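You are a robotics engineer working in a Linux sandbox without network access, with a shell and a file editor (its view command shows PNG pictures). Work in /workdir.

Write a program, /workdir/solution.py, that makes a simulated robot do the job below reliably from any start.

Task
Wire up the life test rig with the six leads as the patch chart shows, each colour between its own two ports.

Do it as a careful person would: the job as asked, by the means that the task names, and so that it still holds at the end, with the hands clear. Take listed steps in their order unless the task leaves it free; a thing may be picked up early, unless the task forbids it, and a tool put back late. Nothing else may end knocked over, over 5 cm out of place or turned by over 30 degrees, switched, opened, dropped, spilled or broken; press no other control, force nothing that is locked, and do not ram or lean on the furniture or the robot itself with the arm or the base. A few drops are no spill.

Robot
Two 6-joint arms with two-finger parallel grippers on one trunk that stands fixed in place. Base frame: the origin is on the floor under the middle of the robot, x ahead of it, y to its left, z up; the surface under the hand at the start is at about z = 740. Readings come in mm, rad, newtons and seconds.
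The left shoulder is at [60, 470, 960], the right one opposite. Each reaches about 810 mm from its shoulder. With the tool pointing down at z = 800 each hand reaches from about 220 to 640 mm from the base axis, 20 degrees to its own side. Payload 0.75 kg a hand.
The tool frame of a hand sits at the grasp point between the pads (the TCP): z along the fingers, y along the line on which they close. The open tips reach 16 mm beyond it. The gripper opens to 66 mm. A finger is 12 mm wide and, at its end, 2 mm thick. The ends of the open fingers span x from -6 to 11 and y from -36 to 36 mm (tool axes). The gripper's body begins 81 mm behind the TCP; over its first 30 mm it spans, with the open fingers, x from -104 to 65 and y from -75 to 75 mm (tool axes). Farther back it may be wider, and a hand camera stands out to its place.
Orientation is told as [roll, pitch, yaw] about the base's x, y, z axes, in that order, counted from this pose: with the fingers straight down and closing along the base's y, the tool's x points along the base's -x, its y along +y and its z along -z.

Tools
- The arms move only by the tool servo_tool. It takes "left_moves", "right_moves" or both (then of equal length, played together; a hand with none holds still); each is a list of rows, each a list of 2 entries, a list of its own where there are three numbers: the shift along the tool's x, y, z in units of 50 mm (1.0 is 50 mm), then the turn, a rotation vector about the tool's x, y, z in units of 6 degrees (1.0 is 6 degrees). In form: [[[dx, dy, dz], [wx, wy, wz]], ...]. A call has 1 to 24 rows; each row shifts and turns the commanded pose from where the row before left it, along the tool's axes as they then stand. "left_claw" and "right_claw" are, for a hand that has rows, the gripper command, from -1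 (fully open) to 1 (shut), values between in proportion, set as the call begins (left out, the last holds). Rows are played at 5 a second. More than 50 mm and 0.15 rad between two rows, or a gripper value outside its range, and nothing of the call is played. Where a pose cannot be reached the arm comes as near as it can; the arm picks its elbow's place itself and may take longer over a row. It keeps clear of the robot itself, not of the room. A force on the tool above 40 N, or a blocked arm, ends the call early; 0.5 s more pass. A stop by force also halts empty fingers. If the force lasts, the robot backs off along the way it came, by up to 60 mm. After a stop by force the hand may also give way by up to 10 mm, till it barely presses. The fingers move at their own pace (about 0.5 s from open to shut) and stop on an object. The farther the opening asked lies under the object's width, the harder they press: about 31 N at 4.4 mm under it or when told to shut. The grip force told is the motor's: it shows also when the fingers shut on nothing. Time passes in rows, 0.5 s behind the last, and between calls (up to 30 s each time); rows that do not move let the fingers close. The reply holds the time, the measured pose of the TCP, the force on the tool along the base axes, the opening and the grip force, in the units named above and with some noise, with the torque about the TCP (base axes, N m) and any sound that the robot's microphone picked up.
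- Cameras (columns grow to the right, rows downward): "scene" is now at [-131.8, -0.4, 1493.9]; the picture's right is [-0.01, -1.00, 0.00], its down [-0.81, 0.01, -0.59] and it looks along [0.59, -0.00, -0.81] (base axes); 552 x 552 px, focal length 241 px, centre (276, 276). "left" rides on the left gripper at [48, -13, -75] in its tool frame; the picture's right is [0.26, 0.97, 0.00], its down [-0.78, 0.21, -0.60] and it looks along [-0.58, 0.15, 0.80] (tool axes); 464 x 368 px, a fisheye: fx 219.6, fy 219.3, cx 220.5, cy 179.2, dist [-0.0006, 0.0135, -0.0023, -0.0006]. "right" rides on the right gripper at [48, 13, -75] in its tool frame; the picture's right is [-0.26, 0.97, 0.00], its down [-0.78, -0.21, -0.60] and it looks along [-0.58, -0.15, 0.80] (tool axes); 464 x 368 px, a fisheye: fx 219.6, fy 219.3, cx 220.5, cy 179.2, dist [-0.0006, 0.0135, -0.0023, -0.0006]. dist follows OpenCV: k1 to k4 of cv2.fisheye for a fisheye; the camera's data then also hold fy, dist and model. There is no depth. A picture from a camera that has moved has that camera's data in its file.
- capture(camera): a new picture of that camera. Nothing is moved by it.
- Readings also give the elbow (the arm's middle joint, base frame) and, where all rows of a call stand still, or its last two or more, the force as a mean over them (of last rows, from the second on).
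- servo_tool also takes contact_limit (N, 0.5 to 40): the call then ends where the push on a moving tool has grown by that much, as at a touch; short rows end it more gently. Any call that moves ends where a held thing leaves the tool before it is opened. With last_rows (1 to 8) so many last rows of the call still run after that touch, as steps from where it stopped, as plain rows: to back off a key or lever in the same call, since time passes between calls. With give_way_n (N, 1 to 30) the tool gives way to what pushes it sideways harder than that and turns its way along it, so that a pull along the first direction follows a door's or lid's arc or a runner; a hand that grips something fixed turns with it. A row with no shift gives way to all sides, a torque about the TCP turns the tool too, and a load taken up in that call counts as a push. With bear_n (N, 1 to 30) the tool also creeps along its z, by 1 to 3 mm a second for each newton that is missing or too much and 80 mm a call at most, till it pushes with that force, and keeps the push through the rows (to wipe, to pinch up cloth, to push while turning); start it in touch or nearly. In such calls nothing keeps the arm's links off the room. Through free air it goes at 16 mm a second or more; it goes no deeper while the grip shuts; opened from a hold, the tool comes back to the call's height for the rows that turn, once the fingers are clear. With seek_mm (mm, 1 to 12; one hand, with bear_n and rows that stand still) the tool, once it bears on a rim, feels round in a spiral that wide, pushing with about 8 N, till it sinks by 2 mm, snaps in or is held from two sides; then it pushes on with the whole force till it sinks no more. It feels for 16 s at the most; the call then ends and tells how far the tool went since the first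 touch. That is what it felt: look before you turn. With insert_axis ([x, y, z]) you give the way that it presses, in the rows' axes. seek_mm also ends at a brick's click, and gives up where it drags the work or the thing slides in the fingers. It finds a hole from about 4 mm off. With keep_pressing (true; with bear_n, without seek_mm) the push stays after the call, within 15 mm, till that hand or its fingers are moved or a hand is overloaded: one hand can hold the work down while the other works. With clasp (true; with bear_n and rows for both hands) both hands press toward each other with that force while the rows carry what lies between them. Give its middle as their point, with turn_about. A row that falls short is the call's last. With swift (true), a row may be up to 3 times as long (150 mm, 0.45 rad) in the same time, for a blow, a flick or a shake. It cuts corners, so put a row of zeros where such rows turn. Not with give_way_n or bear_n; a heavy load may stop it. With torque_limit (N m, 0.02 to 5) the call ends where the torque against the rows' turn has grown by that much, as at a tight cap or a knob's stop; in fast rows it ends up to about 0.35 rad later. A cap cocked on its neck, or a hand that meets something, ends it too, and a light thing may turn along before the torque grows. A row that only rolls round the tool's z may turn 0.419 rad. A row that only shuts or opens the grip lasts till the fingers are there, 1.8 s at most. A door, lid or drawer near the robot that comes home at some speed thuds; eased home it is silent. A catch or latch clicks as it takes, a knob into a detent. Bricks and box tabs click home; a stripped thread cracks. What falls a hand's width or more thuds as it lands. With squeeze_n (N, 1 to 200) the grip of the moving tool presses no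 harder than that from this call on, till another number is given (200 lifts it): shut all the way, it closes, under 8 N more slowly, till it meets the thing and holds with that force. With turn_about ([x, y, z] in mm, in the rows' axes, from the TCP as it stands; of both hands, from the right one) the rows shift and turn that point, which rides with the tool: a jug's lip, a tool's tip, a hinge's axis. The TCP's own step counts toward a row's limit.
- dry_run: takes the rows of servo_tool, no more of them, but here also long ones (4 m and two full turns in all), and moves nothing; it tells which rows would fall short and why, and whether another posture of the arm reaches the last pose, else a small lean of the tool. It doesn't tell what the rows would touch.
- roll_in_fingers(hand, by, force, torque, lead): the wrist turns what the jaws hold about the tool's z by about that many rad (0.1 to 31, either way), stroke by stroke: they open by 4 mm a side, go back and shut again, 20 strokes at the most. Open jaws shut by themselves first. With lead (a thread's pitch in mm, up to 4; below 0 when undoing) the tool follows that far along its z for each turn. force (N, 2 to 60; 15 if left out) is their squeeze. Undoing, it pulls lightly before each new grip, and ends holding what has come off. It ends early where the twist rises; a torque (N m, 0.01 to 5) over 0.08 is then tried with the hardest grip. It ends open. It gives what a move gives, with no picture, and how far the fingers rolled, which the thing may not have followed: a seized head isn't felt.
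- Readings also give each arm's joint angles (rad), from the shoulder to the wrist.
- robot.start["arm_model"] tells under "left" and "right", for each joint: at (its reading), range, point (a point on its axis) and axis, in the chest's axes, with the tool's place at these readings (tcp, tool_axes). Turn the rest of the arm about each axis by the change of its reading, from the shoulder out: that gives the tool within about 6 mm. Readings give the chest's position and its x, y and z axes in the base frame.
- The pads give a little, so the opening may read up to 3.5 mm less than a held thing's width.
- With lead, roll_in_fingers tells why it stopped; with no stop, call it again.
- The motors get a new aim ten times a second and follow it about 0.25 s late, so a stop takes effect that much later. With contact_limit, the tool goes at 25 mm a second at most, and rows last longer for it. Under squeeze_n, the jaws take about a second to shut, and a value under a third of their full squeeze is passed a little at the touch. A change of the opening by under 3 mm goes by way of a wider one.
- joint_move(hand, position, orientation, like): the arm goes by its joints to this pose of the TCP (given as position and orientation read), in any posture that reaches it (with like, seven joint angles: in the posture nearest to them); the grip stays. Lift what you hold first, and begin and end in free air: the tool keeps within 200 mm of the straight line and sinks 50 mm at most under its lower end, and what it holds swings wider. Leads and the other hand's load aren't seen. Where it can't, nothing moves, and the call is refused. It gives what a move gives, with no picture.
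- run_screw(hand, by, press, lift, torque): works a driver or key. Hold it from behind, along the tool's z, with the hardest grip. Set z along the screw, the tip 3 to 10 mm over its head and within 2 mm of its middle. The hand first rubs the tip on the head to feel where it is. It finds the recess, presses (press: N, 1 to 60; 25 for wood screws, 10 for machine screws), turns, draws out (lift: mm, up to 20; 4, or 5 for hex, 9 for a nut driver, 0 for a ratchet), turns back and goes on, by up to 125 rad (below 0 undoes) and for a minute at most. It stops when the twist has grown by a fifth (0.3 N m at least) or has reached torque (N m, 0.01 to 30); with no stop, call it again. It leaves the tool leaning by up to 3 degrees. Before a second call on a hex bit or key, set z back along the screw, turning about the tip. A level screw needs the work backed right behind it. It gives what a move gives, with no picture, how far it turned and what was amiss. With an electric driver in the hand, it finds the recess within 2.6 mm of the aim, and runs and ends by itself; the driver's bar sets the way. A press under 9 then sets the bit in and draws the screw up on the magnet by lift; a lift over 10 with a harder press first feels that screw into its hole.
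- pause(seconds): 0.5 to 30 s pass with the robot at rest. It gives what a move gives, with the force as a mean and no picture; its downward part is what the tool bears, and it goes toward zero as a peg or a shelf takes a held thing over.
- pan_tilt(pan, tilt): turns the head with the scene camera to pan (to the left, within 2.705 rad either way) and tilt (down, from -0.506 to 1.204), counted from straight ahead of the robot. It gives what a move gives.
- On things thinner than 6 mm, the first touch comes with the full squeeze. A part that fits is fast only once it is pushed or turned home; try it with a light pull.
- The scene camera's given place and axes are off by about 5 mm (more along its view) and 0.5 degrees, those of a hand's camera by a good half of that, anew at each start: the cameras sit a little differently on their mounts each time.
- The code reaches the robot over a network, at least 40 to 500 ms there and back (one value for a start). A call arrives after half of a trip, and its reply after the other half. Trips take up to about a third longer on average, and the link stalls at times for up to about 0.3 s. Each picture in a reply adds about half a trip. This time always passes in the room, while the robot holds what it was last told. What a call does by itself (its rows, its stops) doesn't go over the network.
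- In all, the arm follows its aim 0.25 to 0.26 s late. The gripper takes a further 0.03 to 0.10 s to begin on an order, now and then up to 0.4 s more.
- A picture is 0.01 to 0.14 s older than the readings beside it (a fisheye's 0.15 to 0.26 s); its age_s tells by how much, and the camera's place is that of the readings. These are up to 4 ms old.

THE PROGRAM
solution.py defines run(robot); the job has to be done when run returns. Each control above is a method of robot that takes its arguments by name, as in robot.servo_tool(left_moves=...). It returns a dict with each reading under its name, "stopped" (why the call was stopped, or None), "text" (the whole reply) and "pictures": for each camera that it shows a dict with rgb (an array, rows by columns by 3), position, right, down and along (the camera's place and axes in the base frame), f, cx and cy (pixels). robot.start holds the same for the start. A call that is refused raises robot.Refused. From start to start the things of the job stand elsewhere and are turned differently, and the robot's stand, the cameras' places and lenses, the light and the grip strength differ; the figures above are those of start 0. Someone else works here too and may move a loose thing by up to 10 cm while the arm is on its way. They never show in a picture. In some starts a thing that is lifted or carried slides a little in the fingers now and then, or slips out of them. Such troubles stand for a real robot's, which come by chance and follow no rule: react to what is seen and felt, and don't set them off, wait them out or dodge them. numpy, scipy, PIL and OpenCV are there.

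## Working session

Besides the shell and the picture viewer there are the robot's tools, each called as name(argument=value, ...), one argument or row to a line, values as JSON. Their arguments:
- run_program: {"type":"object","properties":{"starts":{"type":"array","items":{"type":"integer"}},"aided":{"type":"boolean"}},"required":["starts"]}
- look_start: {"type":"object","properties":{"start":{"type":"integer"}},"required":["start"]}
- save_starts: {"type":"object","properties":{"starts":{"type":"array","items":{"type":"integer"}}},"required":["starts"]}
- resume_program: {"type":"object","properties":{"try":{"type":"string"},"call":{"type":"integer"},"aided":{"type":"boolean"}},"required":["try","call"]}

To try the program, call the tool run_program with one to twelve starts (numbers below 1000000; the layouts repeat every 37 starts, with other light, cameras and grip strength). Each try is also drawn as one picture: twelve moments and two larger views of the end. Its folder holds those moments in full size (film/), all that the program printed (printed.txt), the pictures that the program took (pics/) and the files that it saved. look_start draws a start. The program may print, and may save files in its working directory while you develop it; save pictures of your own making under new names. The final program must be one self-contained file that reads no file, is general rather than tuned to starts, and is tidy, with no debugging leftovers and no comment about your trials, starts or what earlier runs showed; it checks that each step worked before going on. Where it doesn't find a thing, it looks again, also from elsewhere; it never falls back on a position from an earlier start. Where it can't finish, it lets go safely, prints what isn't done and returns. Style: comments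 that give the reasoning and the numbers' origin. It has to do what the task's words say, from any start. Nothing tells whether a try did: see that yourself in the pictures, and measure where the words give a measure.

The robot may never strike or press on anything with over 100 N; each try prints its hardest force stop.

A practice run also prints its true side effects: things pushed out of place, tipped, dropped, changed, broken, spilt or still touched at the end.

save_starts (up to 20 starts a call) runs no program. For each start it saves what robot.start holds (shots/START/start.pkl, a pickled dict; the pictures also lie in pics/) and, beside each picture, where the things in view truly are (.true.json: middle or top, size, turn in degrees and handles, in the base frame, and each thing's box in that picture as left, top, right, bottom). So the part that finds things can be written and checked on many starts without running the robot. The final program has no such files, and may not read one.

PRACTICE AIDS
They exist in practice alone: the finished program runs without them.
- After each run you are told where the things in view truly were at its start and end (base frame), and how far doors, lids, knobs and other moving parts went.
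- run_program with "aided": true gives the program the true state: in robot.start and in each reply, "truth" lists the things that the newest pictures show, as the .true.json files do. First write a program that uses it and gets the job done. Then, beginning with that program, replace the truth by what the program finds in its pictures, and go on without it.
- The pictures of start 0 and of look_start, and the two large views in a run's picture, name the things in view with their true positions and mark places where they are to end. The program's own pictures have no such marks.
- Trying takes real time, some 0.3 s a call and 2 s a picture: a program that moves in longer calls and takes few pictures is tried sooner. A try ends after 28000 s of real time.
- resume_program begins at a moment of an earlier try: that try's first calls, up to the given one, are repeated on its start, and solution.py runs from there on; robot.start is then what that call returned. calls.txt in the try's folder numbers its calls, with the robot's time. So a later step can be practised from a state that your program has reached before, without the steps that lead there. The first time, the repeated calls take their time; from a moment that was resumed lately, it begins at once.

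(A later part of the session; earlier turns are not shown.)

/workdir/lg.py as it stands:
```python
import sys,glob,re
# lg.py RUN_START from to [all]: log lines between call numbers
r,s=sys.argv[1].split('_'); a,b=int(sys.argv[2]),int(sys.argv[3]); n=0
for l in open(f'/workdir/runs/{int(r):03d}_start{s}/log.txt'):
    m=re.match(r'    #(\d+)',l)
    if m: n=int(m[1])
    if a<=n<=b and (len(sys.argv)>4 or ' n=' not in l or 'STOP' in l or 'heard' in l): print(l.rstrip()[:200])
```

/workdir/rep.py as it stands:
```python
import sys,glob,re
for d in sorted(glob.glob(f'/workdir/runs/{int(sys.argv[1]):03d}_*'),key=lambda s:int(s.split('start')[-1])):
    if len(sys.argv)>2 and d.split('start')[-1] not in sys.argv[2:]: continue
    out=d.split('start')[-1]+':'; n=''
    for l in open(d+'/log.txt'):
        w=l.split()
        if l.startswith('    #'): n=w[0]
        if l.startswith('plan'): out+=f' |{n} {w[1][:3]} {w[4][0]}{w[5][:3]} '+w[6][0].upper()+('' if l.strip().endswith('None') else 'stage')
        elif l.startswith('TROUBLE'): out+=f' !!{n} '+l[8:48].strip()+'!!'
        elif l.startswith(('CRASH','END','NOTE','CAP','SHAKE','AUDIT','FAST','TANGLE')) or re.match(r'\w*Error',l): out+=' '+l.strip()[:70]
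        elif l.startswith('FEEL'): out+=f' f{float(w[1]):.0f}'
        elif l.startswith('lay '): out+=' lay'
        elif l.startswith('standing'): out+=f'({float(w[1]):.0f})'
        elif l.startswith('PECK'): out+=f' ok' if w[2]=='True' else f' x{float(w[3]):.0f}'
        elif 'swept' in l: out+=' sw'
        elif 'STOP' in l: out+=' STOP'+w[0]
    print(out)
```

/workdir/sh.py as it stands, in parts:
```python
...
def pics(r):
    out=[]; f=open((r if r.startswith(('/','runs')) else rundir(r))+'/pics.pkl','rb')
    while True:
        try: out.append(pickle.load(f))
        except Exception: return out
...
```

View /workdir/v/a.png

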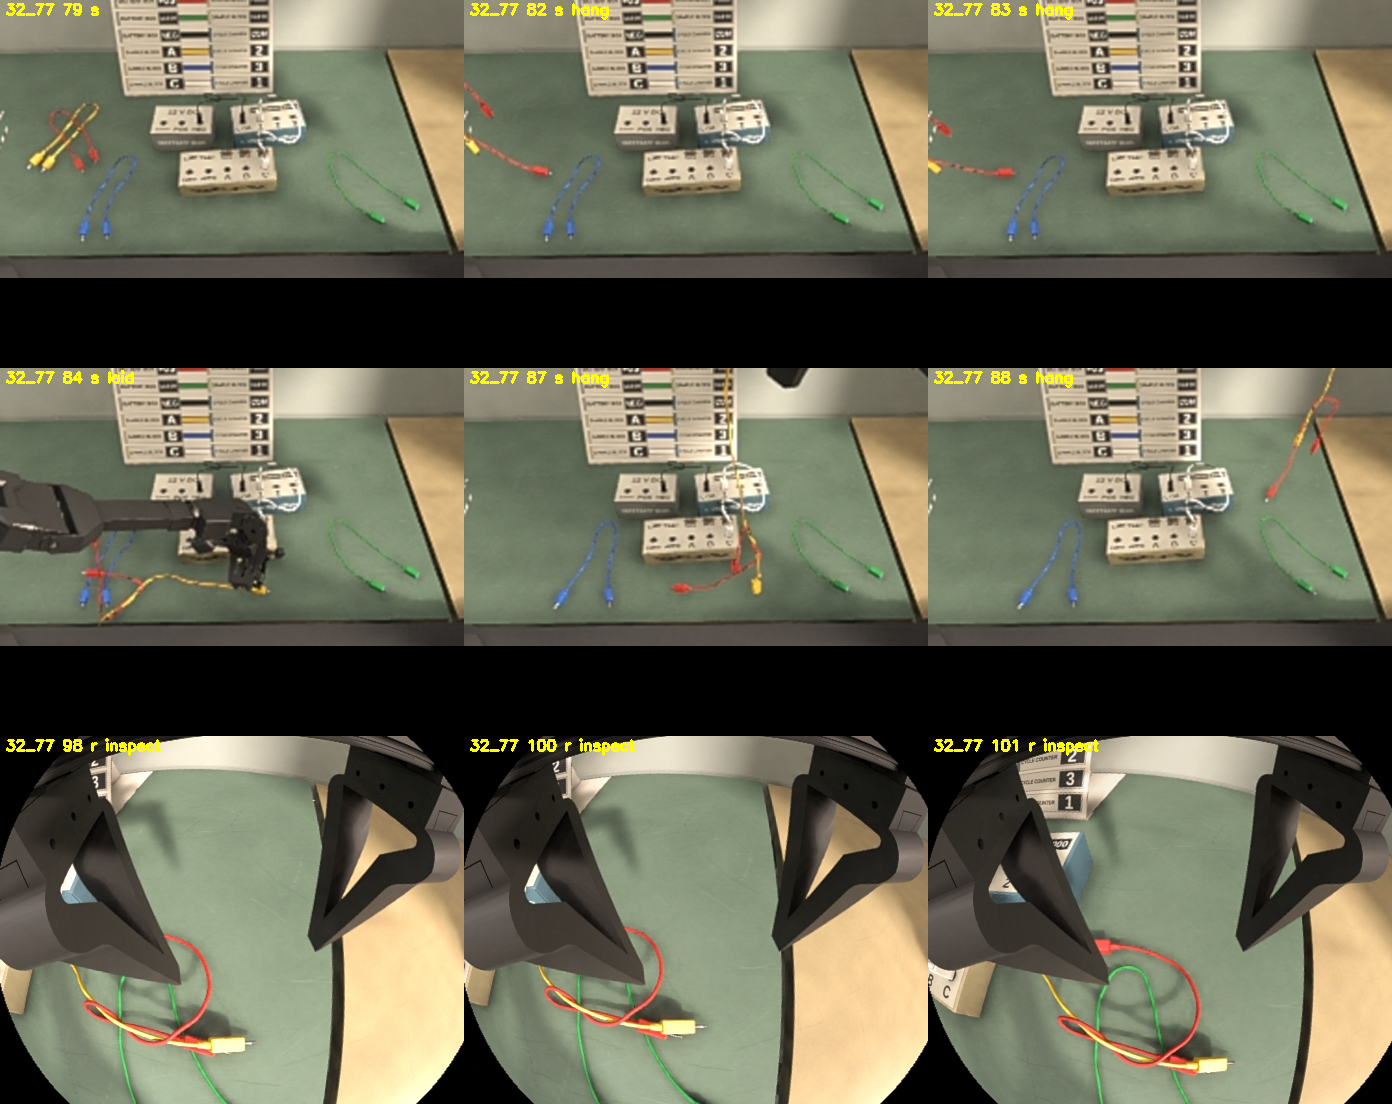

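```bash
cd /workdir && python sh.py 1.0 3 32_50 11 16 20 21 26 27 28 29 205; python lg.py 32_50 40 150 | cut -c1-200 | grep -v "^  miss\|^  push\|^  entry"; python rep.py 31 77 81 85; python rep.py 30 | grep -c END
```

```text
    #42 pic 12 right inspect
inspect right (424 -324 746) [[(421 -321) 2.92 0.92] [(430 -284) 2.91 0.89]]
staging 339.23
plan black lead in battery NEG right (421 -321) 2.92 -0.17 [(293 91) 1.31 left]
    #46 pic 13 right hover
hover [[(2.67 -0.34) 0.00 0.84]]
gaps (inf inf) (inf inf) False
touch (0.02 -0.12 -0.06)
land at (367 -375 746)
hang (-0.08 -0.14 1.52 1.27 1.42 -1.28) tail (-0.12 -0.41 -0.90) twist 0.02 0.00
    #54 pic 14 scene hang
hang (-0.36 -0.16 1.53 1.34 1.81 -1.38) tail (-0.06 -0.43 -0.90) twist 0.11 0.00
    #56 pic 15 scene hang
touch (2.36 1.19 -0.32)
    #65 pic 16 scene laid
== black
    #70 pic 17 left inspect
inspect left (293 91 746) [[(291 90) 1.29 0.91] [(275 27.2) -1.76 0.31]]
plan black lead in battery NEG left (291 90) 1.29 0.65 None
    #73 pic 18 left hover
hover [[(0.14 0.09) -0.01 0.89]]
gaps (inf inf) (inf inf) False
touch (-2.40 -1.15 -1.62)
    #81 pic 19 left grip
grip (29.0 -0.00 30.0) (27.5 1.49 29.4) -0.02 4.39 12.20
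insert (-1.01 0.90 1.15 1.07 0.68 -1.49)
land at (632 252 746) (613 211 746)
hang (-0.62 0.39 0.97 -1.59 1.91 -1.59) tail (0.60 0.29 -0.75) twist 0.86 0.00
    #84 pic 20 scene hang
hang (-0.50 0.48 1.02 1.29 0.50 -2.02) tail (-0.55 0.56 0.63) twist 0.79 0.00
    #87 pic 21 scene hang
    #90 pic 22 left black
sight goal (-0.66 0.50 0.38) tip (30.9 0.55 29.0) 0.10 5.02 off (3.2 -18.5 12.8)
    #94 pic 23 left black
sight goal (-0.69 0.40 0.31) tip (30.9 0.30 29.0) 0.10 5.84 off (0.76 -14.4 -0.20)
FEEL -0.44
sight goal (-0.69 0.40 0.31) tip (31.2 0.31 28.7) 0.13 5.87 off (0.35 -14.4 -0.21)
  eased (0.34 -0.36 -8.3)
  eased (-0.72 -0.23 -10.3)
    #115 [202.9] l n=2 (496 -22.0 827) F (-5.0 7.0 16.0) op 11.60  [heard: snap]
PECK 0 True 14.99 seen (0.07 -0.45 -1.10) (0.00 0.00 0.00) 0
    #119 pic 24 left black
sight goal (-0.72 0.25 0.31) tip (31.3 0.44 28.9) 0.10 5.62 off (-0.25 0.12 -15.2)
standing -1.29
== black
    #124 pic 25 left inspect
inspect left (613 211 746) [[(662 223) 1.23 0.90]]
    #126 pic 26 scene
scene black [[(665 224) 1.32 0.82] [(444 620) -2.24 0.71] [(432 258) 0.13 0.68] [(465 70) 1.46 0.54] [(381 252) -3.00 0.39]]
    #129 pic 27 left inspect
inspect left (665 224 746) [[(662 224) 1.24 0.93]]
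    #132 pic 28 left inspect
inspect left (432 258 746) []
    #135 pic 29 left inspect
inspect left (465 70 746) []
    #138 pic 30 left inspect
inspect left (381 252 746) []
TROUBLE no plug to be had
== black
    #140 pic 31 scene
scene black [[(442 616) -2.41 0.72] [(435 258) -0.12 0.66] [(388 256) 0.48 0.45] [(667 222) -2.08 0.40]]
    #143 pic 32 left inspect
inspect left (435 258 746) []
    #146 pic 33 left inspect
inspect left (667 222 746) [[(662 223) 1.25 0.93]]
TROUBLE no plug to be had
== black
    #148 pic 34 scene
scene black [[(443 620) -2.26 0.73] [(431 258) 0.12 0.68] [(668 225) -1.93 0.57] [(382 251) -2.99 0.41]]
4
```

View /workdir/v/a.png

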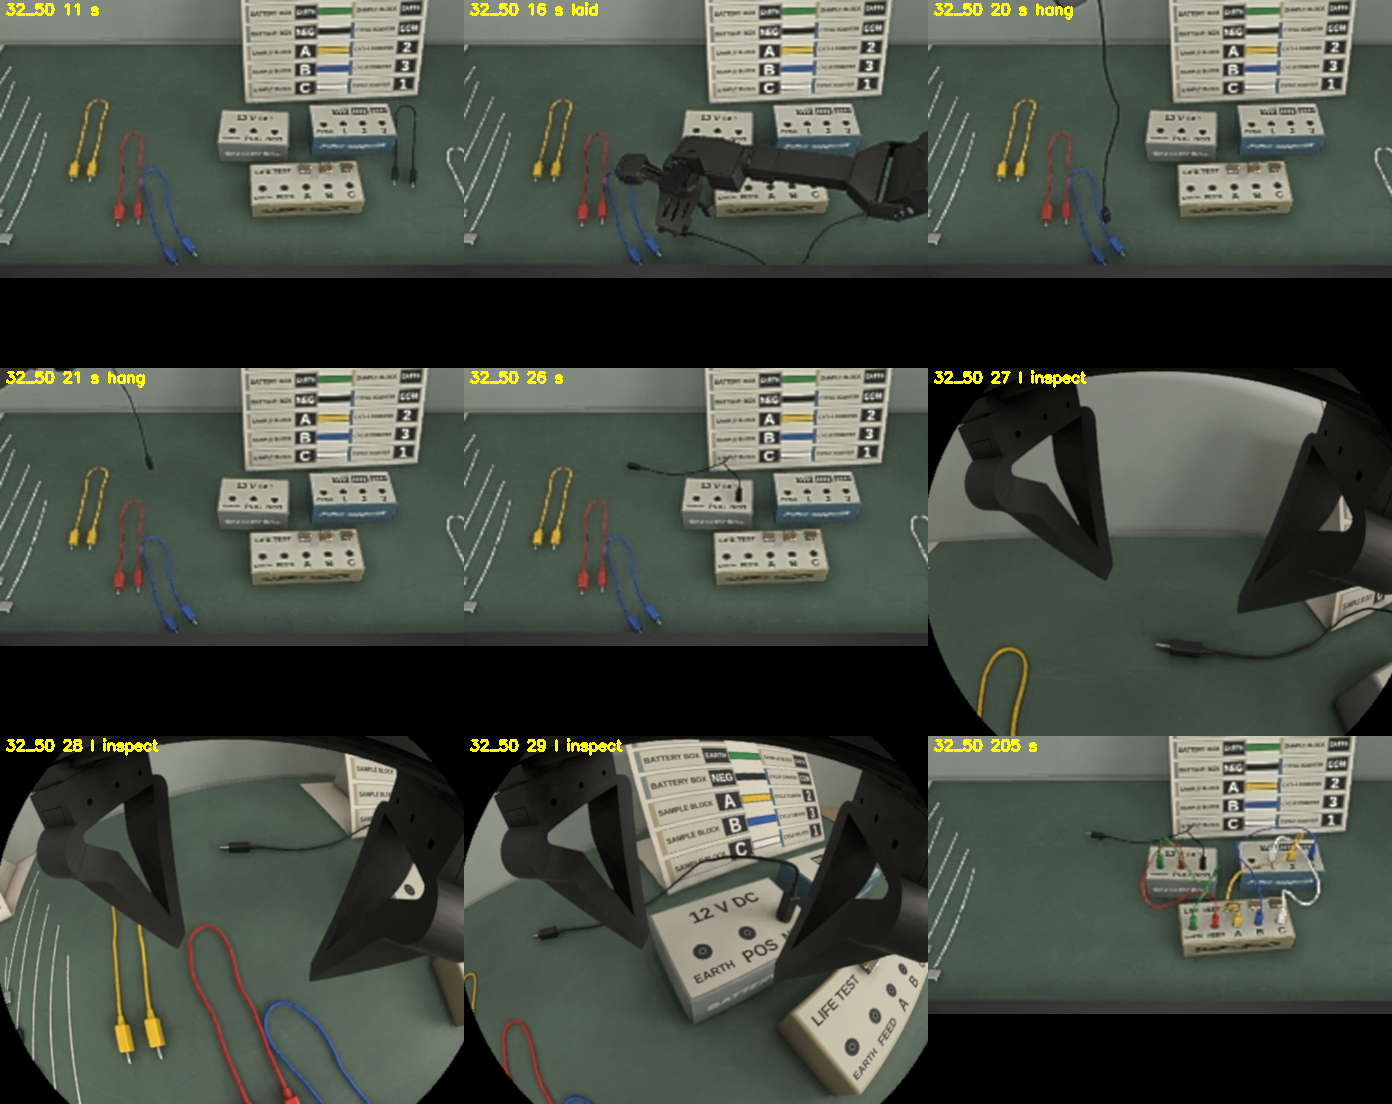

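```bash
cd /workdir && python sh.py 1.0 3 32_81 151 178 184 185 186 193 223; python lg.py 32_81 880 962 | cut -c1-200 | grep -v "^  miss\|^  push\|^  entry"; python lg.py 32_81 0 42 | grep boxes; cat fake.py
```

```text
    #880 pic 173 scene laid
== green
    #883 pic 174 left inspect
inspect left (479 398 746) [[(479 395) 2.49 0.86] [(499 367) 1.06 0.31] [(483 338) 1.55 0.30]]
plan green lead in battery EARTH left (479 395) 2.49 0.65 None
    #886 pic 175 left hover
hover [[(0.70 -0.95) -0.01 0.86]]
gaps (inf inf) (inf inf) False
touch (-1.98 -0.73 -0.79)
    #894 pic 176 left grip
grip (29.7 -0.00 28.4) (27.3 0.31 28.1) -0.08 4.30 16.60
insert (-0.93 0.53 1.84 1.41 0.59 -1.95)
land at (272 374 746) (299 338 746)
hang (-0.04 0.18 0.89 -0.53 2.04 -0.62) tail (0.78 0.50 0.37) twist 0.63 0.00
    #896 pic 177 scene hang
hang (-0.11 -0.50 1.59 -0.54 2.08 -0.74) tail (0.81 0.51 0.29) twist 0.64 0.00
    #898 pic 178 scene hang
    #902 pic 179 left green
sight goal (-0.80 -0.22 0.20) tip (28.8 -0.54 27.1) 0.01 5.03 off (0.03 -23.0 15.0)
    #906 pic 180 left green
sight goal (-0.55 -0.39 0.83) tip (28.2 -0.36 26.6) 0.01 5.50 off (0.89 -11.4 0.30)
FEEL 0.59
sight goal (-0.55 -0.39 0.83) tip (28.2 -0.21 27.2) 0.04 5.55 off (1.39 -11.2 -0.06)
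  straighten
    #909 pic 181 left green
    #914 [1421.0] l n=2 (453 124 827) F (-7.0 4.0 21.0) op 16.40  [heard: snap]
PECK 0 True 13.39 seen (-0.46 0.25 -1.71) (0.00 0.00 0.00) 0
    #918 pic 182 left green
sight goal (-0.82 -0.42 0.41) tip (29.0 0.12 27.0) 0.07 4.49 off (0.13 0.04 -14.2)
standing -0.09
== green
    #923 pic 183 left inspect
inspect left (299 338 746) [[(283 254) 2.26 0.43]]
    #925 pic 184 scene
MOVED counter 0.38 (0.00 0.00 0.03)
    #928 pic 185 left survey
survey 11
    #931 pic 186 left survey
survey 11
    #934 pic 187 left survey
survey 11
    #938 pic 188 left survey
survey 15
    #942 pic 189 right survey
survey 12
    #945 pic 190 right survey
survey 13
    #948 pic 191 right survey
survey 9
    #952 pic 192 right survey
survey 6
boxes [(330 -31.1 -0.05) (480 84 0.11) (320 -9.3 -0.04)] shift (3.0 1.07) [(0.01 0.00 -0.01 -0.03 0.01 -0.02 1.17 -0.16 -0.65 0.84 0.33 0.27 -0.00 -0.00 -0.00) (0.01 -0.00 0.00 -0.05 -0.01 0.06 -1.28 
    #954 pic 193 scene
scene green [[(292 243) 2.62 0.90] [(431 177) -0.34 0.58] [(382 190) 2.96 0.55]]
    #957 pic 194 left inspect
inspect left (292 243 746) [[(290 247) 2.48 0.94] [(367 183) 2.62 0.32]]
TROUBLE no arm reaches the port
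== green
    #959 pic 195 scene
scene green [[(292 243) 2.62 0.89] [(431 177) -0.34 0.56] [(383 190) 2.95 0.55]]
    #962 pic 196 left inspect
inspect left (292 243 746) [[(291 247) 2.48 0.95] [(368 182) 2.62 0.33]]
TROUBLE no arm reaches the port
== green
boxes [(329 -30.7 -0.05) (479 84 0.11) (450 -119 -0.04)] shift (2.62 1.41) [(0.01 0.00 -0.01 -0.03 0.01 -0.02 1.09 0.05 -0.87 1.07 -0.59 0.47 -0.00 -0.00 -0.00) (0.01 0.00 0.00 -0.05 -0.01 0.06 -1.80 
# kinematic stand-in for smoke tests of the planning code (no pictures of its own)
import pickle
from dev import *
import dev
class Fake:
    class Refused(Exception): pass
    def __init__(s,start=1):
        s.start=pickle.load(open(f'/workdir/shots/{start}/start.pkl','rb')); s.r=dict(s.start); s.r['text']=''; s.r['stopped']=None
        s.sh={h:np.add(s.r['chest position'],s.r['arm_model'][h]['point'][1]) for h in('left','right')}; s.pose={}; s.rowsn=0
    def put(s,h,p,R):
        sign=1 if h=='right' else -1
        q=posture(p-s.sh[h],R); s.pose[h]=(p,R)
        if np.isnan(q).any(): print('fake: unreachable'); return
        yaw,pitch,roll=Rotation.from_matrix(R@tool_axes(0)).as_euler('ZYX')
        s.r=dict(s.r); s.r[h+'_position']=list(p); s.r[h+'_orientation']=[roll,pitch,yaw]; s.r[h+'_joint angles']=[sign*q[0],q[1],0,q[2],sign*q[3],q[4],sign*q[5]]
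    def joint_move(s,hand,position,orientation,like=None):
        s.put(hand,np.array(position),tool_axes(orientation[2],orientation[1],orientation[0])); return s.r
    def servo_tool(s,**k):
        for h in('left','right'):
            if h+'_moves' in k:
                p,R=s.pose[h]
                assert 1<=len(k[h+'_moves'])<=24
                for a,b in k[h+'_moves']:
                    assert norm(a)<=1 and norm(b)*rad(6)<=0.15,(a,b)
                    p=p+R@np.array(a)*50; R=R@rot_of(np.array(b)*rad(6)); s.rowsn+=1
                s.put(h,p,R)
                if h+'_claw' in k: s.r[h+'_opening']=max(33*(1-k[h+'_claw']),12)
        s.r['clock']=s.rowsn/5
        return s.r
def cell_from(state,start=1):
    link=Link(Fake(start)); cell=Cell(link,mk())
    for a in cell.arms: a.jump(cell.park_pose(a))
    restore(cell,state)
    for a in cell.arms: a.jump(cell.park_pose(a)); cell.parked.add(a)
    return cell
```

View /workdir/v/a.png

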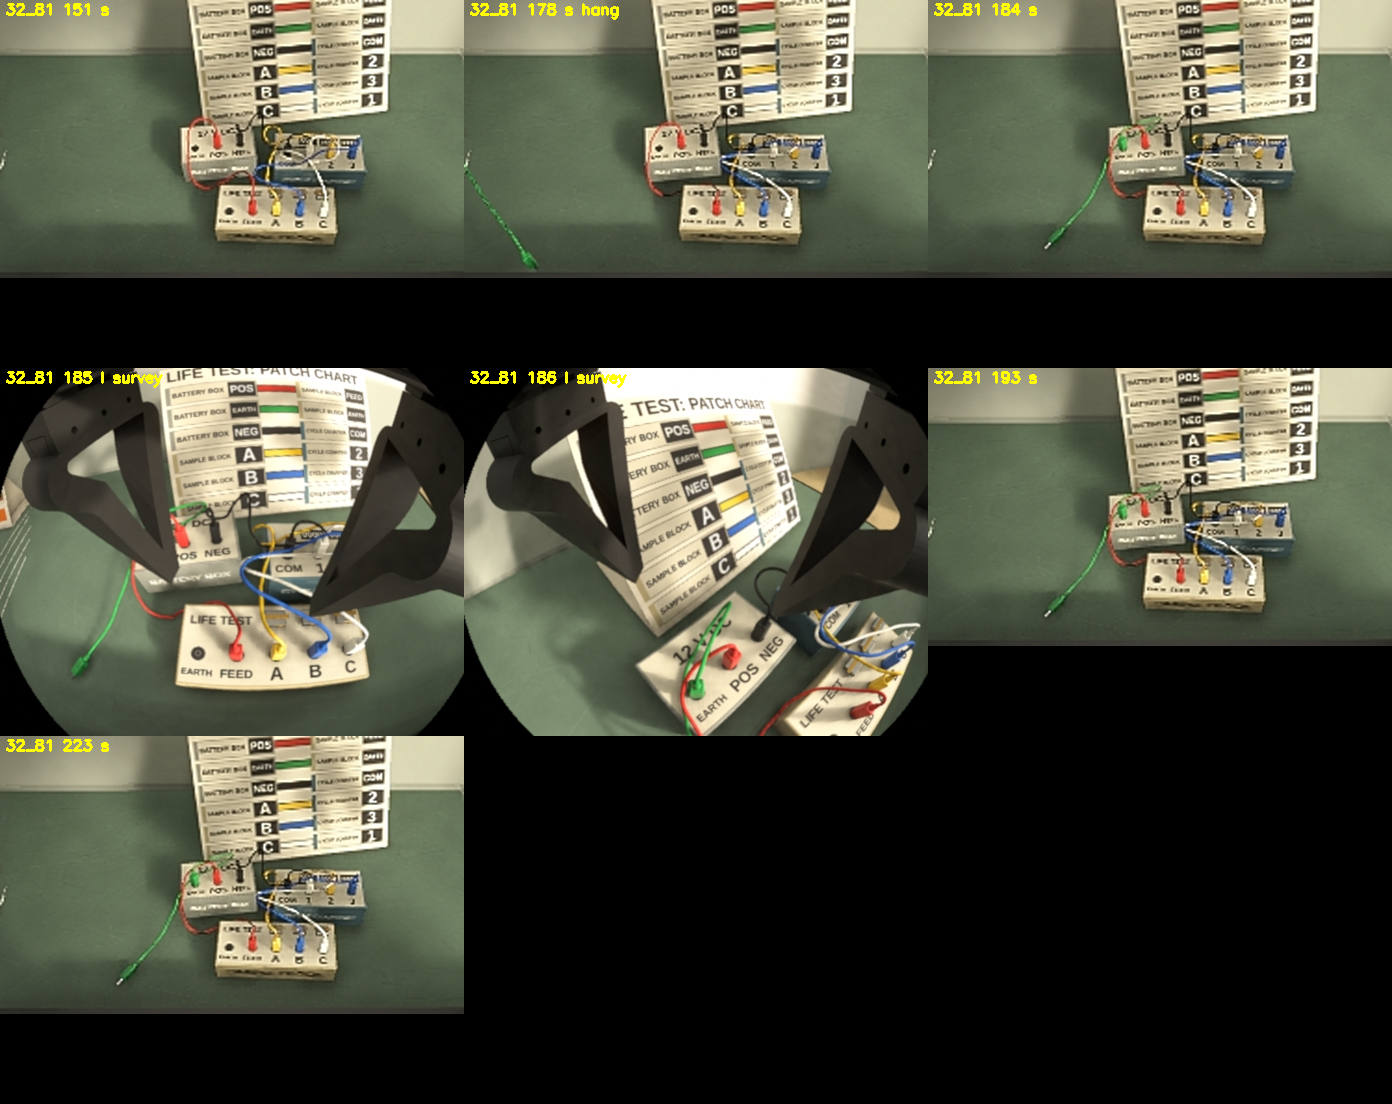

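```bash
cd /workdir && cat src/c_box.py src/d_survey.py src/e_plug.py; grep -H MOVED runs/0[23]*/log.txt | cut -c1-120 | head -30
```

```text
class Box:
    """One of the three units. Its own axes: x to the back, y to the left, origin mid-panel."""

    def __init__(self, name, size, pitch, row, ports, ink):
        self.name, self.size, self.ink = name, np.array(size, float), ink
        middle = (len(ports) - 1) / 2
        self.ports = {p: np.array([row, (middle - i) * pitch, 0.0]) for i, p in enumerate(ports)}
        self.pose = np.zeros(3)  # x, y and yaw
        # A mark is a word, a port or a display: letters under 2.5 mm apart run together.
        words = cv2.dilate((ink > 0.5).astype(np.uint8), np.ones((1, int(2.5 * INK_SCALE)), np.uint8))
        self.marks = []
        for x, y, w, h, _ in cv2.connectedComponentsWithStats(words)[2][1:]:
            centre = (np.array(ink.shape) / 2 - [y + h / 2, x + w / 2]) / INK_SCALE
            self.marks.append((np.r_[centre, 0.0], np.array([h + 5 * INK_SCALE, w + 2.5 * INK_SCALE, 0]) / 2 / INK_SCALE))

    @property
    def top(self):
        return TABLE + self.size[2]

    def to_base(self, points, pose=None):
        x, y, yaw = self.pose if pose is None else pose
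        return np.asarray(points) @ rot_z(yaw).T + [x, y, self.top]

    def to_own(self, points):
        return (np.asarray(points) - [*self.pose[:2], self.top]) @ rot_z(self.pose[2])

    def port(self, name):
        return self.to_base(self.ports[name])

    def distance(self, points):
        """How far points lie outside the box's outline, seen from above (negative inside)."""
        over = np.abs(self.to_own(points)[..., :2]) - self.size[:2] / 2
        return norm(np.maximum(over, 0), axis=-1) + np.minimum(over.max(-1), 0)

    def ink_at(self, own):
        place = (np.array(self.ink.shape) - 1) / 2 - own[..., :2] * INK_SCALE
        return cv2.remap(self.ink, place[..., ::-1].astype(np.float32), None, cv2.INTER_LINEAR)


def vertex(a, b, c):
    return float(np.clip((a - c) / (2 * (a - 2 * b + c) - 1e-9), -0.5, 0.5))


def peak_of(score, y, x):
    """The place of a local maximum, to a fraction of a pixel."""
    return np.array([x + vertex(*score[y, x - 1:x + 2]), y + vertex(*score[y - 1:y + 2, x])])


RING = np.array([[a, b, 0] for a in (-1, 0, 1) for b in (-1, 0, 1) if a or b], float)


def match_marks(view, boxes, reach, keep=1):
    """Look for each mark within `reach` pixels of where this view should show it.

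    Gives (box, the mark's place on it, pixel, correlation), for up to `keep` places a mark.
    A mark that a finger, a lead or a plug covers correlates badly and drops out.
    """
    border = reach + 2
    grey = cv2.copyMakeBorder(cv2.GaussianBlur(view.grey(), (0, 0), 0.6), *[border] * 4, cv2.BORDER_REPLICATE)
    found = []
    for box in boxes:
        if view.position[2] < box.top + 15:
            continue
        for centre, half in box.marks:
            outline = view.pixels(box.to_base(centre + RING * half))
            if not view.shows(outline, 1).all() or min(cv2.minAreaRect(outline.astype(np.float32))[1]) < 4.5:
                continue
            (x0, y0), (x1, y1) = np.floor(outline.min(0)).astype(int), np.ceil(outline.max(0)).astype(int) + 1
            fine = 2 if (x1 - x0) * (y1 - y0) > 900 else 4
            grid = np.meshgrid(*[(np.arange(a * fine, b * fine) + 0.5) / fine - 0.5 for a, b in ((x0, x1), (y0, y1))])
            own = box.to_own(view.on_level(np.stack(grid, -1), box.top))
            inside = np.all(np.abs(own - centre)[..., :2] < half[:2], -1).astype(np.float32)
            patch, mask = (cv2.resize(a, (x1 - x0, y1 - y0), interpolation=cv2.INTER_AREA)
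                           for a in (box.ink_at(own) * inside, inside))
            patch = 1 - cv2.GaussianBlur(patch, (0, 0), 0.85, borderType=cv2.BORDER_CONSTANT)
            area = grey[y0 + 1:y1 + 2 * border - 1, x0 + 1:x1 + 2 * border - 1]
            score = cv2.matchTemplate(area, patch, cv2.TM_CCOEFF_NORMED, mask=(mask > 0.7).astype(np.float32))
            score = np.nan_to_num(score, nan=0, posinf=0, neginf=0)
            tops = (score == cv2.dilate(score, np.ones((5, 5)))) & (score > 0.62) & (score < 1.001)
            places = sorted(np.argwhere(tops[1:-1, 1:-1]) + 1, key=lambda p: -score[p[0], p[1]])
            for y, x in places[:keep]:
                pixel = view.pixels(box.to_base(centre)) + peak_of(score, y, x) - (reach + 1)
                found.append((box, centre, pixel, float(score[y, x])))
    return found


def pixel_error(correlation):
    """A clean match is good to a quarter pixel; a partly covered one to about one."""
    return 0.2 + 3.0 * (1 - np.asarray(correlation))


def solve(residuals, spread, start=None, rounds=8, scale=2.0):
    """Least squares with a Gaussian prior round zero, in which outliers count less and less.

    `residuals` gives one row per observation, in units of its error; `spread` holds the
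    prior's standard deviations.
    """
    spread = np.asarray(spread, float)
    x = np.zeros(len(spread)) if start is None else np.array(start, float) / spread
    for k in range(rounds):
        r = residuals(x * spread)
        jac = np.stack([(residuals((x + 1e-3 * e) * spread) - r) / 1e-3 for e in np.eye(len(x))], -1)
        width = scale * max(1, 2 ** (rounds - 4 - k))
        weight = 1 / (1 + (r * r).mean(1) / width ** 2)
        info = np.einsum("n,nki,nkj->ij", weight, jac, jac) + np.eye(len(x))
        x = x - np.linalg.solve(info, np.einsum("n,nki,nk->i", weight, jac, r) + x)
    return x * spread


def common_turn(view, found, tolerance):
    """The turn of the camera that most matches agree on, tried from pairs of them."""
    want = unit(np.array([b.to_base(c) for b, c, _, _ in found]) - view.position)
    seen = view.rays([f[2] for f in found])
    mark = np.unique(want.round(6), axis=0, return_inverse=True)[1].ravel()
    worth = np.array([f[3] for f in found]) - 0.5
    best, answer = 0, None
    pairs = np.argwhere(np.triu((np.abs(np.arccos(np.clip(want @ want.T, -1, 1)) - np.arccos(np.clip(seen @ seen.T, -1, 1)))
                                 < tolerance) & (want @ want.T < np.cos(0.12))))
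    for pair in sorted(pairs, key=lambda p: -worth[p].sum())[:600]:
        u, _, vt = np.linalg.svd(want[pair].T @ seen[pair])
        turn = u @ np.diag([1, 1, np.linalg.det(u @ vt)]) @ vt
        fit = worth * np.maximum(0, 1 - (norm(seen @ turn.T - want, axis=1) / tolerance) ** 2)
        total = ndimage.maximum(fit, mark, np.unique(mark)).sum()
        if total > best and np.trace(turn) > 1 + 2 * np.cos(0.3):
            best, answer = total, (vector_of(turn), [f for f, w in zip(found, fit) if w > 0])
    return answer


def view_change(view, found, shift, turn, start=None, trust=None):
    """The change of a view's pose that brings these matches into place; `shift` and `turn` tell how far
    off it may be. With `trust`, marks on other boxes than that one count less, because the boxes' places
    are known less well than their print."""
    points, pixels = np.array([b.to_base(c) for b, c, _, _ in found]), np.array([f[2] for f in found])
    error = np.array([[pixel_error(f[3]) + 0.4 * (trust is not None and f[0] is not trust)] for f in found])
    return solve(lambda change: (view.moved(change).pixels(points) - pixels) / error, np.repeat([shift, turn], 3), start)


def locate(view, boxes, shift, turn, trust=None):
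    """Correct a view's pose by the print on the boxes. Gives the corrected view and the matches that
    bear it out, or None."""
    reach = int(view.focal[0] * (2.5 * turn + 2 * shift / 120)) + 3
    found = match_marks(view, boxes, min(reach, 60), keep=3)
    agreed = common_turn(view, found, 0.02 + shift / 400) if len(found) > 2 else None
    if agreed is None:
        return None
    change, found = np.r_[0, 0, 0, agreed[0]], agreed[1]
    for reach in (7, 3, 2, 0):
        if len(found) < 3:
            return None
        change = view_change(view, found, shift, turn, change, trust)
        if reach:
            found = match_marks(view.moved(change), boxes, reach)
    view = view.moved(change)
    found = [f for f in found if norm(view.pixels(f[0].to_base(f[1])) - f[2]) < 1.5]
    return (view, found) if len(found) >= 4 else None


def level_grid(centre, half, z, step):
    """Points of a level rectangle, laid out as a map: x up, y to the left."""
    xs, ys = (c + np.arange(h, -h - 1e-6, -step) for c, h in zip(centre, half))
    return np.stack(np.broadcast_arrays(xs[:, None], ys[None, :], float(z)), -1)


def spot_box(view, box, around=(520, 0, 0), reach=(200, 380, 0.6), step=2.5):
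    """Find a box's panel in a picture of the head camera, within `reach` of a pose. Gives the correlation and the pose."""
    grid = level_grid(around[:2], np.add(reach[:2], step * (box.size[1] / 2 // step + 12)), box.top, step)
    seen = np.log(view.sample(view.grey(), grid) + 10)
    # Only the print is compared, not the light that falls on it.
    seen = seen - cv2.GaussianBlur(seen, (0, 0), 12 / step)
    best = (-1.0, None)
    patch = level_grid((0, 0), [step * (box.size[1] / 2 // step + 12)] * 2, 0, step / 4)
    for yaw in around[2] + np.arange(-reach[2], reach[2] + 0.01, 0.03):
        own = patch @ rot_z(yaw)
        over = (np.abs(own[..., :2]) - box.size[:2] / 2).max(-1)
        # Ink gives back about a fifth of the panel's light, what lies round it about half; the
        # camera's pixels are about 4 mm wide there.
        light = np.where(over < 0, 1 - 0.8 * box.ink_at(own), 0.5).astype(np.float32)
        light = np.log(cv2.GaussianBlur(light, (0, 0), 2.6 * 4 / step)[::4, ::4])
        light, mask = light - cv2.GaussianBlur(light, (0, 0), 12 / step), (over < 3)[::4, ::4].astype(np.float32)
        score = np.nan_to_num(cv2.matchTemplate(seen, light, cv2.TM_CCOEFF_NORMED, mask=mask), nan=0, posinf=0, neginf=0)
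        y, x = np.unravel_index(score.argmax(), score.shape)
        if best[0] < score[y, x] < 1:
            best = (float(score[y, x]), np.r_[grid[y + len(light) // 2, x + len(light) // 2, :2], yaw])
    return best
class Survey:
    """The boxes' poses and both arms' errors, fitted together to the print seen by the hands."""

    def __init__(self, boxes, arms):
        self.boxes, self.arms, self.sights = boxes, arms, []
        self.first = np.array([b.pose for b in boxes])
        self.estimate = np.zeros(3 * len(boxes) + len(arms) * len(ARM_SPREAD))

    def add(self, arm, view, found):
        owners = np.array([self.boxes.index(f[0]) for f in found])
        own, pixels = np.array([f[1] for f in found]), np.array([f[2] for f in found])
        points = np.array([b.to_base(c) for b, c, _, _ in found])
        # Beyond the fitted errors a camera's pose scatters by about 1 mm and 0.3 degrees, which
        # moves all marks of one picture together.
        scatter = np.stack([(view.moved(d).pixels(points) - view.pixels(points)).ravel()
                            for d in np.diag([1.0] * 3 + [0.005] * 3)], -1)
        cov = np.diag(np.repeat(pixel_error([f[3] for f in found]), 2) ** 2) + scatter @ scatter.T
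        self.sights.append((arm, arm.q.copy(), view.picture, owners, own, pixels, np.linalg.inv(np.linalg.cholesky(cov))))

    def split(self, x):
        return self.first + x[:self.first.size].reshape(-1, 3), x[self.first.size:].reshape(len(self.arms), -1)

    def misses(self, x):
        poses, errors = self.split(x)
        rows = []
        for arm, q, picture, owners, own, pixels, whiten in self.sights:
            points = np.stack([b.to_base(own, p) for b, p in zip(self.boxes, poses)])[owners, np.arange(len(own))]
            seen = arm.view(picture, q, errors[self.arms.index(arm)]).pixels(points)
            rows.append((whiten @ (seen - pixels).ravel()).reshape(-1, 2))
        return np.concatenate(rows)

    def fit(self, rounds=8):
        # The head camera placed the boxes to about 10 mm and 3 degrees.
        spread = np.r_[np.tile([10, 10, 0.05], len(self.boxes)), np.tile(ARM_SPREAD, len(self.arms))]
        self.estimate = solve(self.misses, spread, self.estimate, rounds)
        poses, errors = self.split(self.estimate)
        for box, pose in zip(self.boxes, poses):
            box.pose = pose
        for arm, error in zip(self.arms, errors):
            arm.error = error
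# ---------------------------------------------------------------------------
# Plugs lying about. Measured in close pictures: a pin of 14 x 4 mm, a body of
# 30 x 13 x 13 mm and a tail of 10 mm, on a cable 4 mm thick.
# ---------------------------------------------------------------------------
PIN, BODY, THICK = 14.0, 30.0, 13.0
# log(red / green) and log(blue / green) of each plastic against the mat. Shade leaves them alone.
HUES = {"red": (1.1, 0.0), "yellow": (0.3, -0.95), "blue": (-0.45, 0.75), "green": (-0.65, -0.3), "grey": (0.13, 0.08)}


class Plug:
    """A plug lying flat: the middle of its body and the direction of its pin."""

    def __init__(self, colour, place, angle, score):
        self.colour, self.place, self.angle, self.score = colour, np.array(place, float), angle, score

    @property
    def tip(self):
        return self.shifted(BODY / 2 + PIN, 0).place

    def shifted(self, ahead, left):
        return Plug(self.colour, self.place + rot_z(self.angle) @ [ahead, left, 0], self.angle, self.score)


def colour_evidence(rgb, seen, step, pixel):
    """For each lead's colour, a map of how much a level view looks like it (0 to 1)."""
    light = np.log(cv2.GaussianBlur(rgb, (0, 0), 0.6) + 6)
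    hue = light[..., [0, 2]] - light[..., 1:2]
    hue -= np.median(hue[seen], axis=0)
    maps = {}
    for colour, direction in HUES.items():
        size, (u, v) = norm(direction), unit(np.array(direction))
        maps[colour] = np.clip((hue @ [u, v] - 1.2 * np.abs(hue @ [-v, u]) - min(0.04, 0.12 * size)) / (0.85 * size), 0, 1)
    # White and black share the hue of grey, and are lighter and no lighter than the mat round them.
    plain = maps.pop("grey") * np.clip(1.3 - 3 * np.max(list(maps.values()), axis=0), 0, 1)
    grey = light.mean(2)
    grey = np.where(seen, grey, np.median(grey[seen]))
    grey = (grey - cv2.medianBlur((grey * 45).astype(np.uint8), 2 * int(22 / step) + 1) / 45).astype(np.float32)
    maps["white"] = np.clip((grey - 0.05) / 0.7, 0, 1) * np.minimum(2 * plain, 1)
    # The cameras' sharpening draws a dark line, two pixels wide, round light things.
    halo = cv2.dilate(cv2.GaussianBlur(grey, (0, 0), 2.5 / step), np.ones([2 * int(2.5 * pixel / step) + 1] * 2))
    maps["black"] = plain * np.clip(0.6 - 3 * grey, 0, 1) * np.clip(2.2 - 3 * halo, 0, 1)
    return {colour: (m * seen).astype(np.float32) for colour, m in maps.items()}


def plug_pattern(angle, step, blur, colour):
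    """Maps centred on a plug's body: its shape, the part that counts, and the room before its pin."""
    own = level_grid((0, 0), [step * (44 // step)] * 2, 0, step / 2) @ rot_z(angle)
    s, t = own[..., 0], np.abs(own[..., 1])
    behind = -s - BODY / 2
    shape = (np.abs(s) < BODY / 2) & (t < THICK / 2 + 0.5) | (behind > 0) & (t < np.maximum(4 - 0.15 * behind, 2))
    # The steel pin has the hue of the white and black plugs.
    shape = shape + {"white": 0.5, "black": 0.3}.get(colour, 0) * ((s > BODY / 2) & (s < BODY / 2 + PIN) & (t < 2))
    shape = cv2.GaussianBlur(shape.astype(np.float32), (0, 0), 2 * blur / step)
    maps = shape, (s > -40) & (s < 34) & (t < 13 + blur), (s > 28) & (s < 42) & (t < 5)
    return [m[::2, ::2].ravel().astype(np.float32) for m in maps]


class Ground:
    """A level patch of a picture, as a map of the leads' colours. `cover` hides parts of it."""

    def __init__(self, view, centre, half, cover, level=TABLE):
        z = level + THICK / 2
        self.pixel = norm(np.r_[centre[:2], z] - view.position) / view.focal[0]
        self.step = float(np.clip(0.7 * self.pixel, 1.0, 2.2))
        self.grid = level_grid(centre[:2], np.add(half, 44), z, self.step)
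        self.seen = view.shows(view.pixels(self.grid), 2)
        coarse = self.grid[1::2, 1::2]
        # The camera's place is known to about 3 mm.
        hidden = np.any([solid.hides(view.position, coarse, 3.0) for solid in cover], axis=0).astype(np.uint8)
        self.seen &= cv2.resize(hidden, self.seen.shape[::-1], interpolation=cv2.INTER_NEAREST) == 0
        self.seen[0, 0] = True
        self.evidence = colour_evidence(view.sample(view.rgb, self.grid).astype(np.float32), self.seen, self.step, self.pixel)

    def at(self, image, points):
        cells = (self.grid[0, 0, :2] - np.asarray(points)[..., :2]) / self.step
        return ndimage.map_coordinates(image, np.moveaxis(cells, -1, 0), order=1, mode="nearest")

    def clutter(self, points, blur, but=None):
        """How much of the ground round these points is covered by leads."""
        leads = np.max([m for colour, m in self.evidence.items() if colour != but], axis=0)
        return self.at(cv2.GaussianBlur(np.clip(2 * leads - 0.3, 0, 1), (0, 0), blur / self.step), points)

    def plugs(self, colour):
        """The plugs of a colour that lie here, the likeliest first."""
        evidence, step = self.evidence[colour], self.step
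        angles = np.arange(0, 2 * np.pi, rad(10))
        shape, mask, room = np.stack([plug_pattern(a, step, 0.5 + 0.55 * self.pixel, colour) for a in angles], -1)
        edge = int(44 // step)
        windows = [np.lib.stride_tricks.sliding_window_view(m, [2 * edge + 1] * 2) for m in (evidence, self.seen.astype(np.float32))]
        places = np.argwhere(cv2.GaussianBlur(evidence, (0, 0), 4 / step)[edge:-edge, edge:-edge] > 0.2)
        scores = np.zeros((len(angles), *evidence.shape), np.float32)
        for part in np.array_split(places, len(places) // 500 + 1):
            e, v = (w[part[:, 0], part[:, 1]].reshape(len(part), len(mask)) for w in windows)
            # Correlation over the seen part only. A match counts less if it is faint, if it is half
            # hidden, or if it goes on beyond the pin, as a cable or a crack does.
            count, sum_e, sum_s = v @ mask + 1, e @ mask, v @ (shape * mask)
            together = e @ (shape * mask) - sum_e * sum_s / count
            spread_e = np.maximum(e ** 2 @ mask - sum_e ** 2 / count, 0) + 0.002 * count
            spread_s = np.maximum(v @ (shape ** 2 * mask) - sum_s ** 2 / count, 1)
            strength = np.maximum(together / spread_s, 1e-3)
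            shown = np.minimum(sum_s / (shape * mask).sum(0), count / mask.sum(0) + 0.2)
            goes_on = e @ room / (v @ room + 1) / strength
            scores[:, part[:, 0] + edge, part[:, 1] + edge] = (
                together / np.sqrt(spread_e * spread_s) * np.minimum(strength / 0.45, 1) ** 0.5
                * np.minimum(shown + 0.1, 1) * np.clip(1.05 - 0.6 * goes_on, 0.7, 1)).T
        best, found = scores.max(0), []
        for y, x in np.argwhere((best == cv2.dilate(best, np.ones([2 * int(9 / step) + 1] * 2))) & (best > 0.45)):
            k = scores[:, y, x].argmax()
            around = scores[np.arange(k - 1, k + 2) % len(angles), y - 1:y + 2, x - 1:x + 2].max(axis=(1, 2))
            angle = angles[k] + rad(10) * vertex(*around)
            place = self.grid[0, 0] - step * np.r_[peak_of(best, y, x)[::-1], 0]
            # A cable has a plug's colour and length, but leaves most of its width bare.
            body = place + corners(np.arange(-12, 13, 2), np.arange(-5, 6), (0,)) @ rot_z(angle).T
            filled = np.percentile(np.r_[self.at(evidence, body)[self.at(self.seen * 1.0, body) > 0.9], 0], 25)
            found.append(Plug(colour, place, wrap(angle), float(best[y, x] * min(0.65 + 1.2 * filled, 1))))
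        found.sort(key=lambda plug: -plug.score)
        # A weaker match that overlaps a plug is that plug's tail or pin.
        return [p for i, p in enumerate(found) if not any(
            np.all(np.abs((p.place - o.place) @ rot_z(o.angle))[:2] < [32, 10]) for o in found[:i])]


def front_edge(view, start):
    """Where the bench's dark rim, or the robot's stand before it, ends the ground in front of x = start."""
    grid = level_grid((start - 160, 0), (160, 250), TABLE, 4.0)
    rows = np.median(view.sample(view.grey(), grid), axis=1)
    dark = np.flatnonzero(rows[4:] < 0.72 * rows[:-4])
    return grid[dark[0] + 3 if len(dark) else 20, 0, 0]
runs/032_start81/log.txt:MOVED counter 0.38 (0.00 0.00 0.03)
```

```bash
cd /workdir && python lg.py 32_52 125 305 | grep "^inspect\|^plan\|^staging\|^touch\|STOP" | cut -c1-170 | head -44;  python lg.py 32_55 105 230 | grep "^inspect\|^plan\|STOP" | cut -c1-170; python - <<'E'
import sh
for r in ('32_52','32_55'):
    P=sh.pics(r)
    print(r,[(i,p['tag'][:1]) for i,p in enumerate(P) if p['cam']=='scene'][:24])
E
```

```text
inspect left (540 407 746) [[(550 326) 1.52 0.91]]
staging 237.82
plan black lead in counter COM left (550 326) 1.52 0.17 [(340 267) -2.88 left]
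touch (1.66 -0.07 0.92)
touch (-0.21 1.05 0.19)
inspect left (340 267 746) [[(349 264) 2.61 0.82]]
staging 236.23
plan black lead in counter COM left (349 264) 2.61 0.17 [(360 287) -2.88 left]
touch (-1.82 -0.27 0.08)
touch (2.66 -1.42 0.18)
inspect left (360 287 746) [[(359 290) 2.67 0.87]]
staging 247.55
plan black lead in counter COM left (359 290) 2.67 0.17 [(380 307) -2.88 left]
touch (-1.13 -1.82 0.16)
touch (-0.32 2.45 0.30)
inspect left (380 307 746) [[(383 304) 2.62 0.91]]
staging 256.63
plan black lead in counter COM left (383 304) 2.62 0.17 [(340 227) -2.62 left]
touch (-1.05 -0.16 0.08)
touch (1.63 -1.56 0.76)
inspect left (340 227 746) [[(347 232) 2.82 0.80]]
staging 250.32
plan black lead in counter COM left (347 232) 2.82 0.17 [(360 247) -2.62 left]
touch (-0.96 -0.35 2.32)
touch (2.95 -0.06 2.44)
inspect left (360 247 746) [[(358 249) 2.85 0.86]]
staging 264.56
plan black lead in counter COM left (358 249) 2.85 0.17 [(380 267) -2.62 left]
touch (1.52 -0.95 0.08)
    #234 [416.9] l n=1 (366 243 758) F (-1.00 3.0 2.00) op 13.30 STOP stopped in row 1 (left hand): the force on the tool passed its limit at 40 N (the readings are from 
touch (0.71 2.32 1.83)
inspect left (380 267 746) [[(384 262) 2.83 0.92]]
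staging 277.09
plan black lead in counter COM left (384 262) 2.83 0.17 [(420 307) -2.88 left]
touch (-5.2 0.43 2.20)
touch (0.56 1.76 1.12)
inspect left (420 307 746) [[(419 302) 2.64 0.86]]
staging 283.12
plan black lead in counter COM left (419 302) 2.64 0.17 [(400 287) -2.88 left]
touch (-2.72 1.16 0.33)
touch (0.94 1.57 0.47)
inspect left (400 287 746) [[(409 281) 2.77 0.86]]
staging 303.87
plan black lead in counter COM left (409 281) 2.77 0.17 [(400 327) -2.88 left]
inspect left (451 311 746) [[(484 301) 1.63 0.77]]
plan black lead in counter COM left (484 301) 1.63 0.17 [(331 171) -2.88 left]
inspect left (331 171 746) [[(344 169) 2.63 0.95]]
plan black lead in counter COM left (344 169) 2.63 0.17 [(371 211) -2.88 left]
inspect left (371 211 746) [[(376 213) 2.63 0.95]]
plan black lead in counter COM left (376 213) 2.63 0.17 [(351 191) -2.88 left]
inspect left (351 191 746) [[(357 192) 2.64 0.94]]
plan black lead in counter COM left (357 192) 2.64 0.17 [(391 231) -2.88 left]
inspect left (391 231 746) [[(404 226) 2.61 0.94]]
plan black lead in counter COM left (404 226) 2.61 0.17 [(371 171) -2.62 left]
inspect left (371 171 746) [[(387 171) 2.92 0.92]]
plan black lead in counter COM left (387 171) 2.92 0.17 [(311 131) -2.36 left]
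inspect left (311 131 746) [[(316 136) -3.11 0.95] [(227 132) 1.58 0.55]]
plan black lead in counter COM left (316 136) -3.11 0.65 None
32_52 [(0, ''), (1, ''), (2, ''), (11, ''), (14, 'h'), (15, 'h'), (16, 'l'), (19, 'h'), (20, 'h'), (21, 'l'), (25, 'h'), (26, 'h'), (32, 'l'), (35, 'l'), (38, 'l'), (41, 'l'), (44, 'l'), (47, 'l'), (50, 'l'), (53, 'l'), (56, 'l'), (57, ''), (61, 'h'), (62, 'h')]
32_55 [(0, ''), (1, ''), (2, ''), (11, ''), (14, 'h'), (15, 'h'), (16, 'l'), (20, 'h'), (21, 'h'), (27, 'l'), (30, 'l'), (33, 'l'), (36, 'l'), (39, 'l'), (42, 'l'), (49, ''), (53, 'h'), (54, 'h'), (64, ''), (67, 'h'), (68, 'h'), (69, 'l'), (72, 'h'), (73, 'h')]
```

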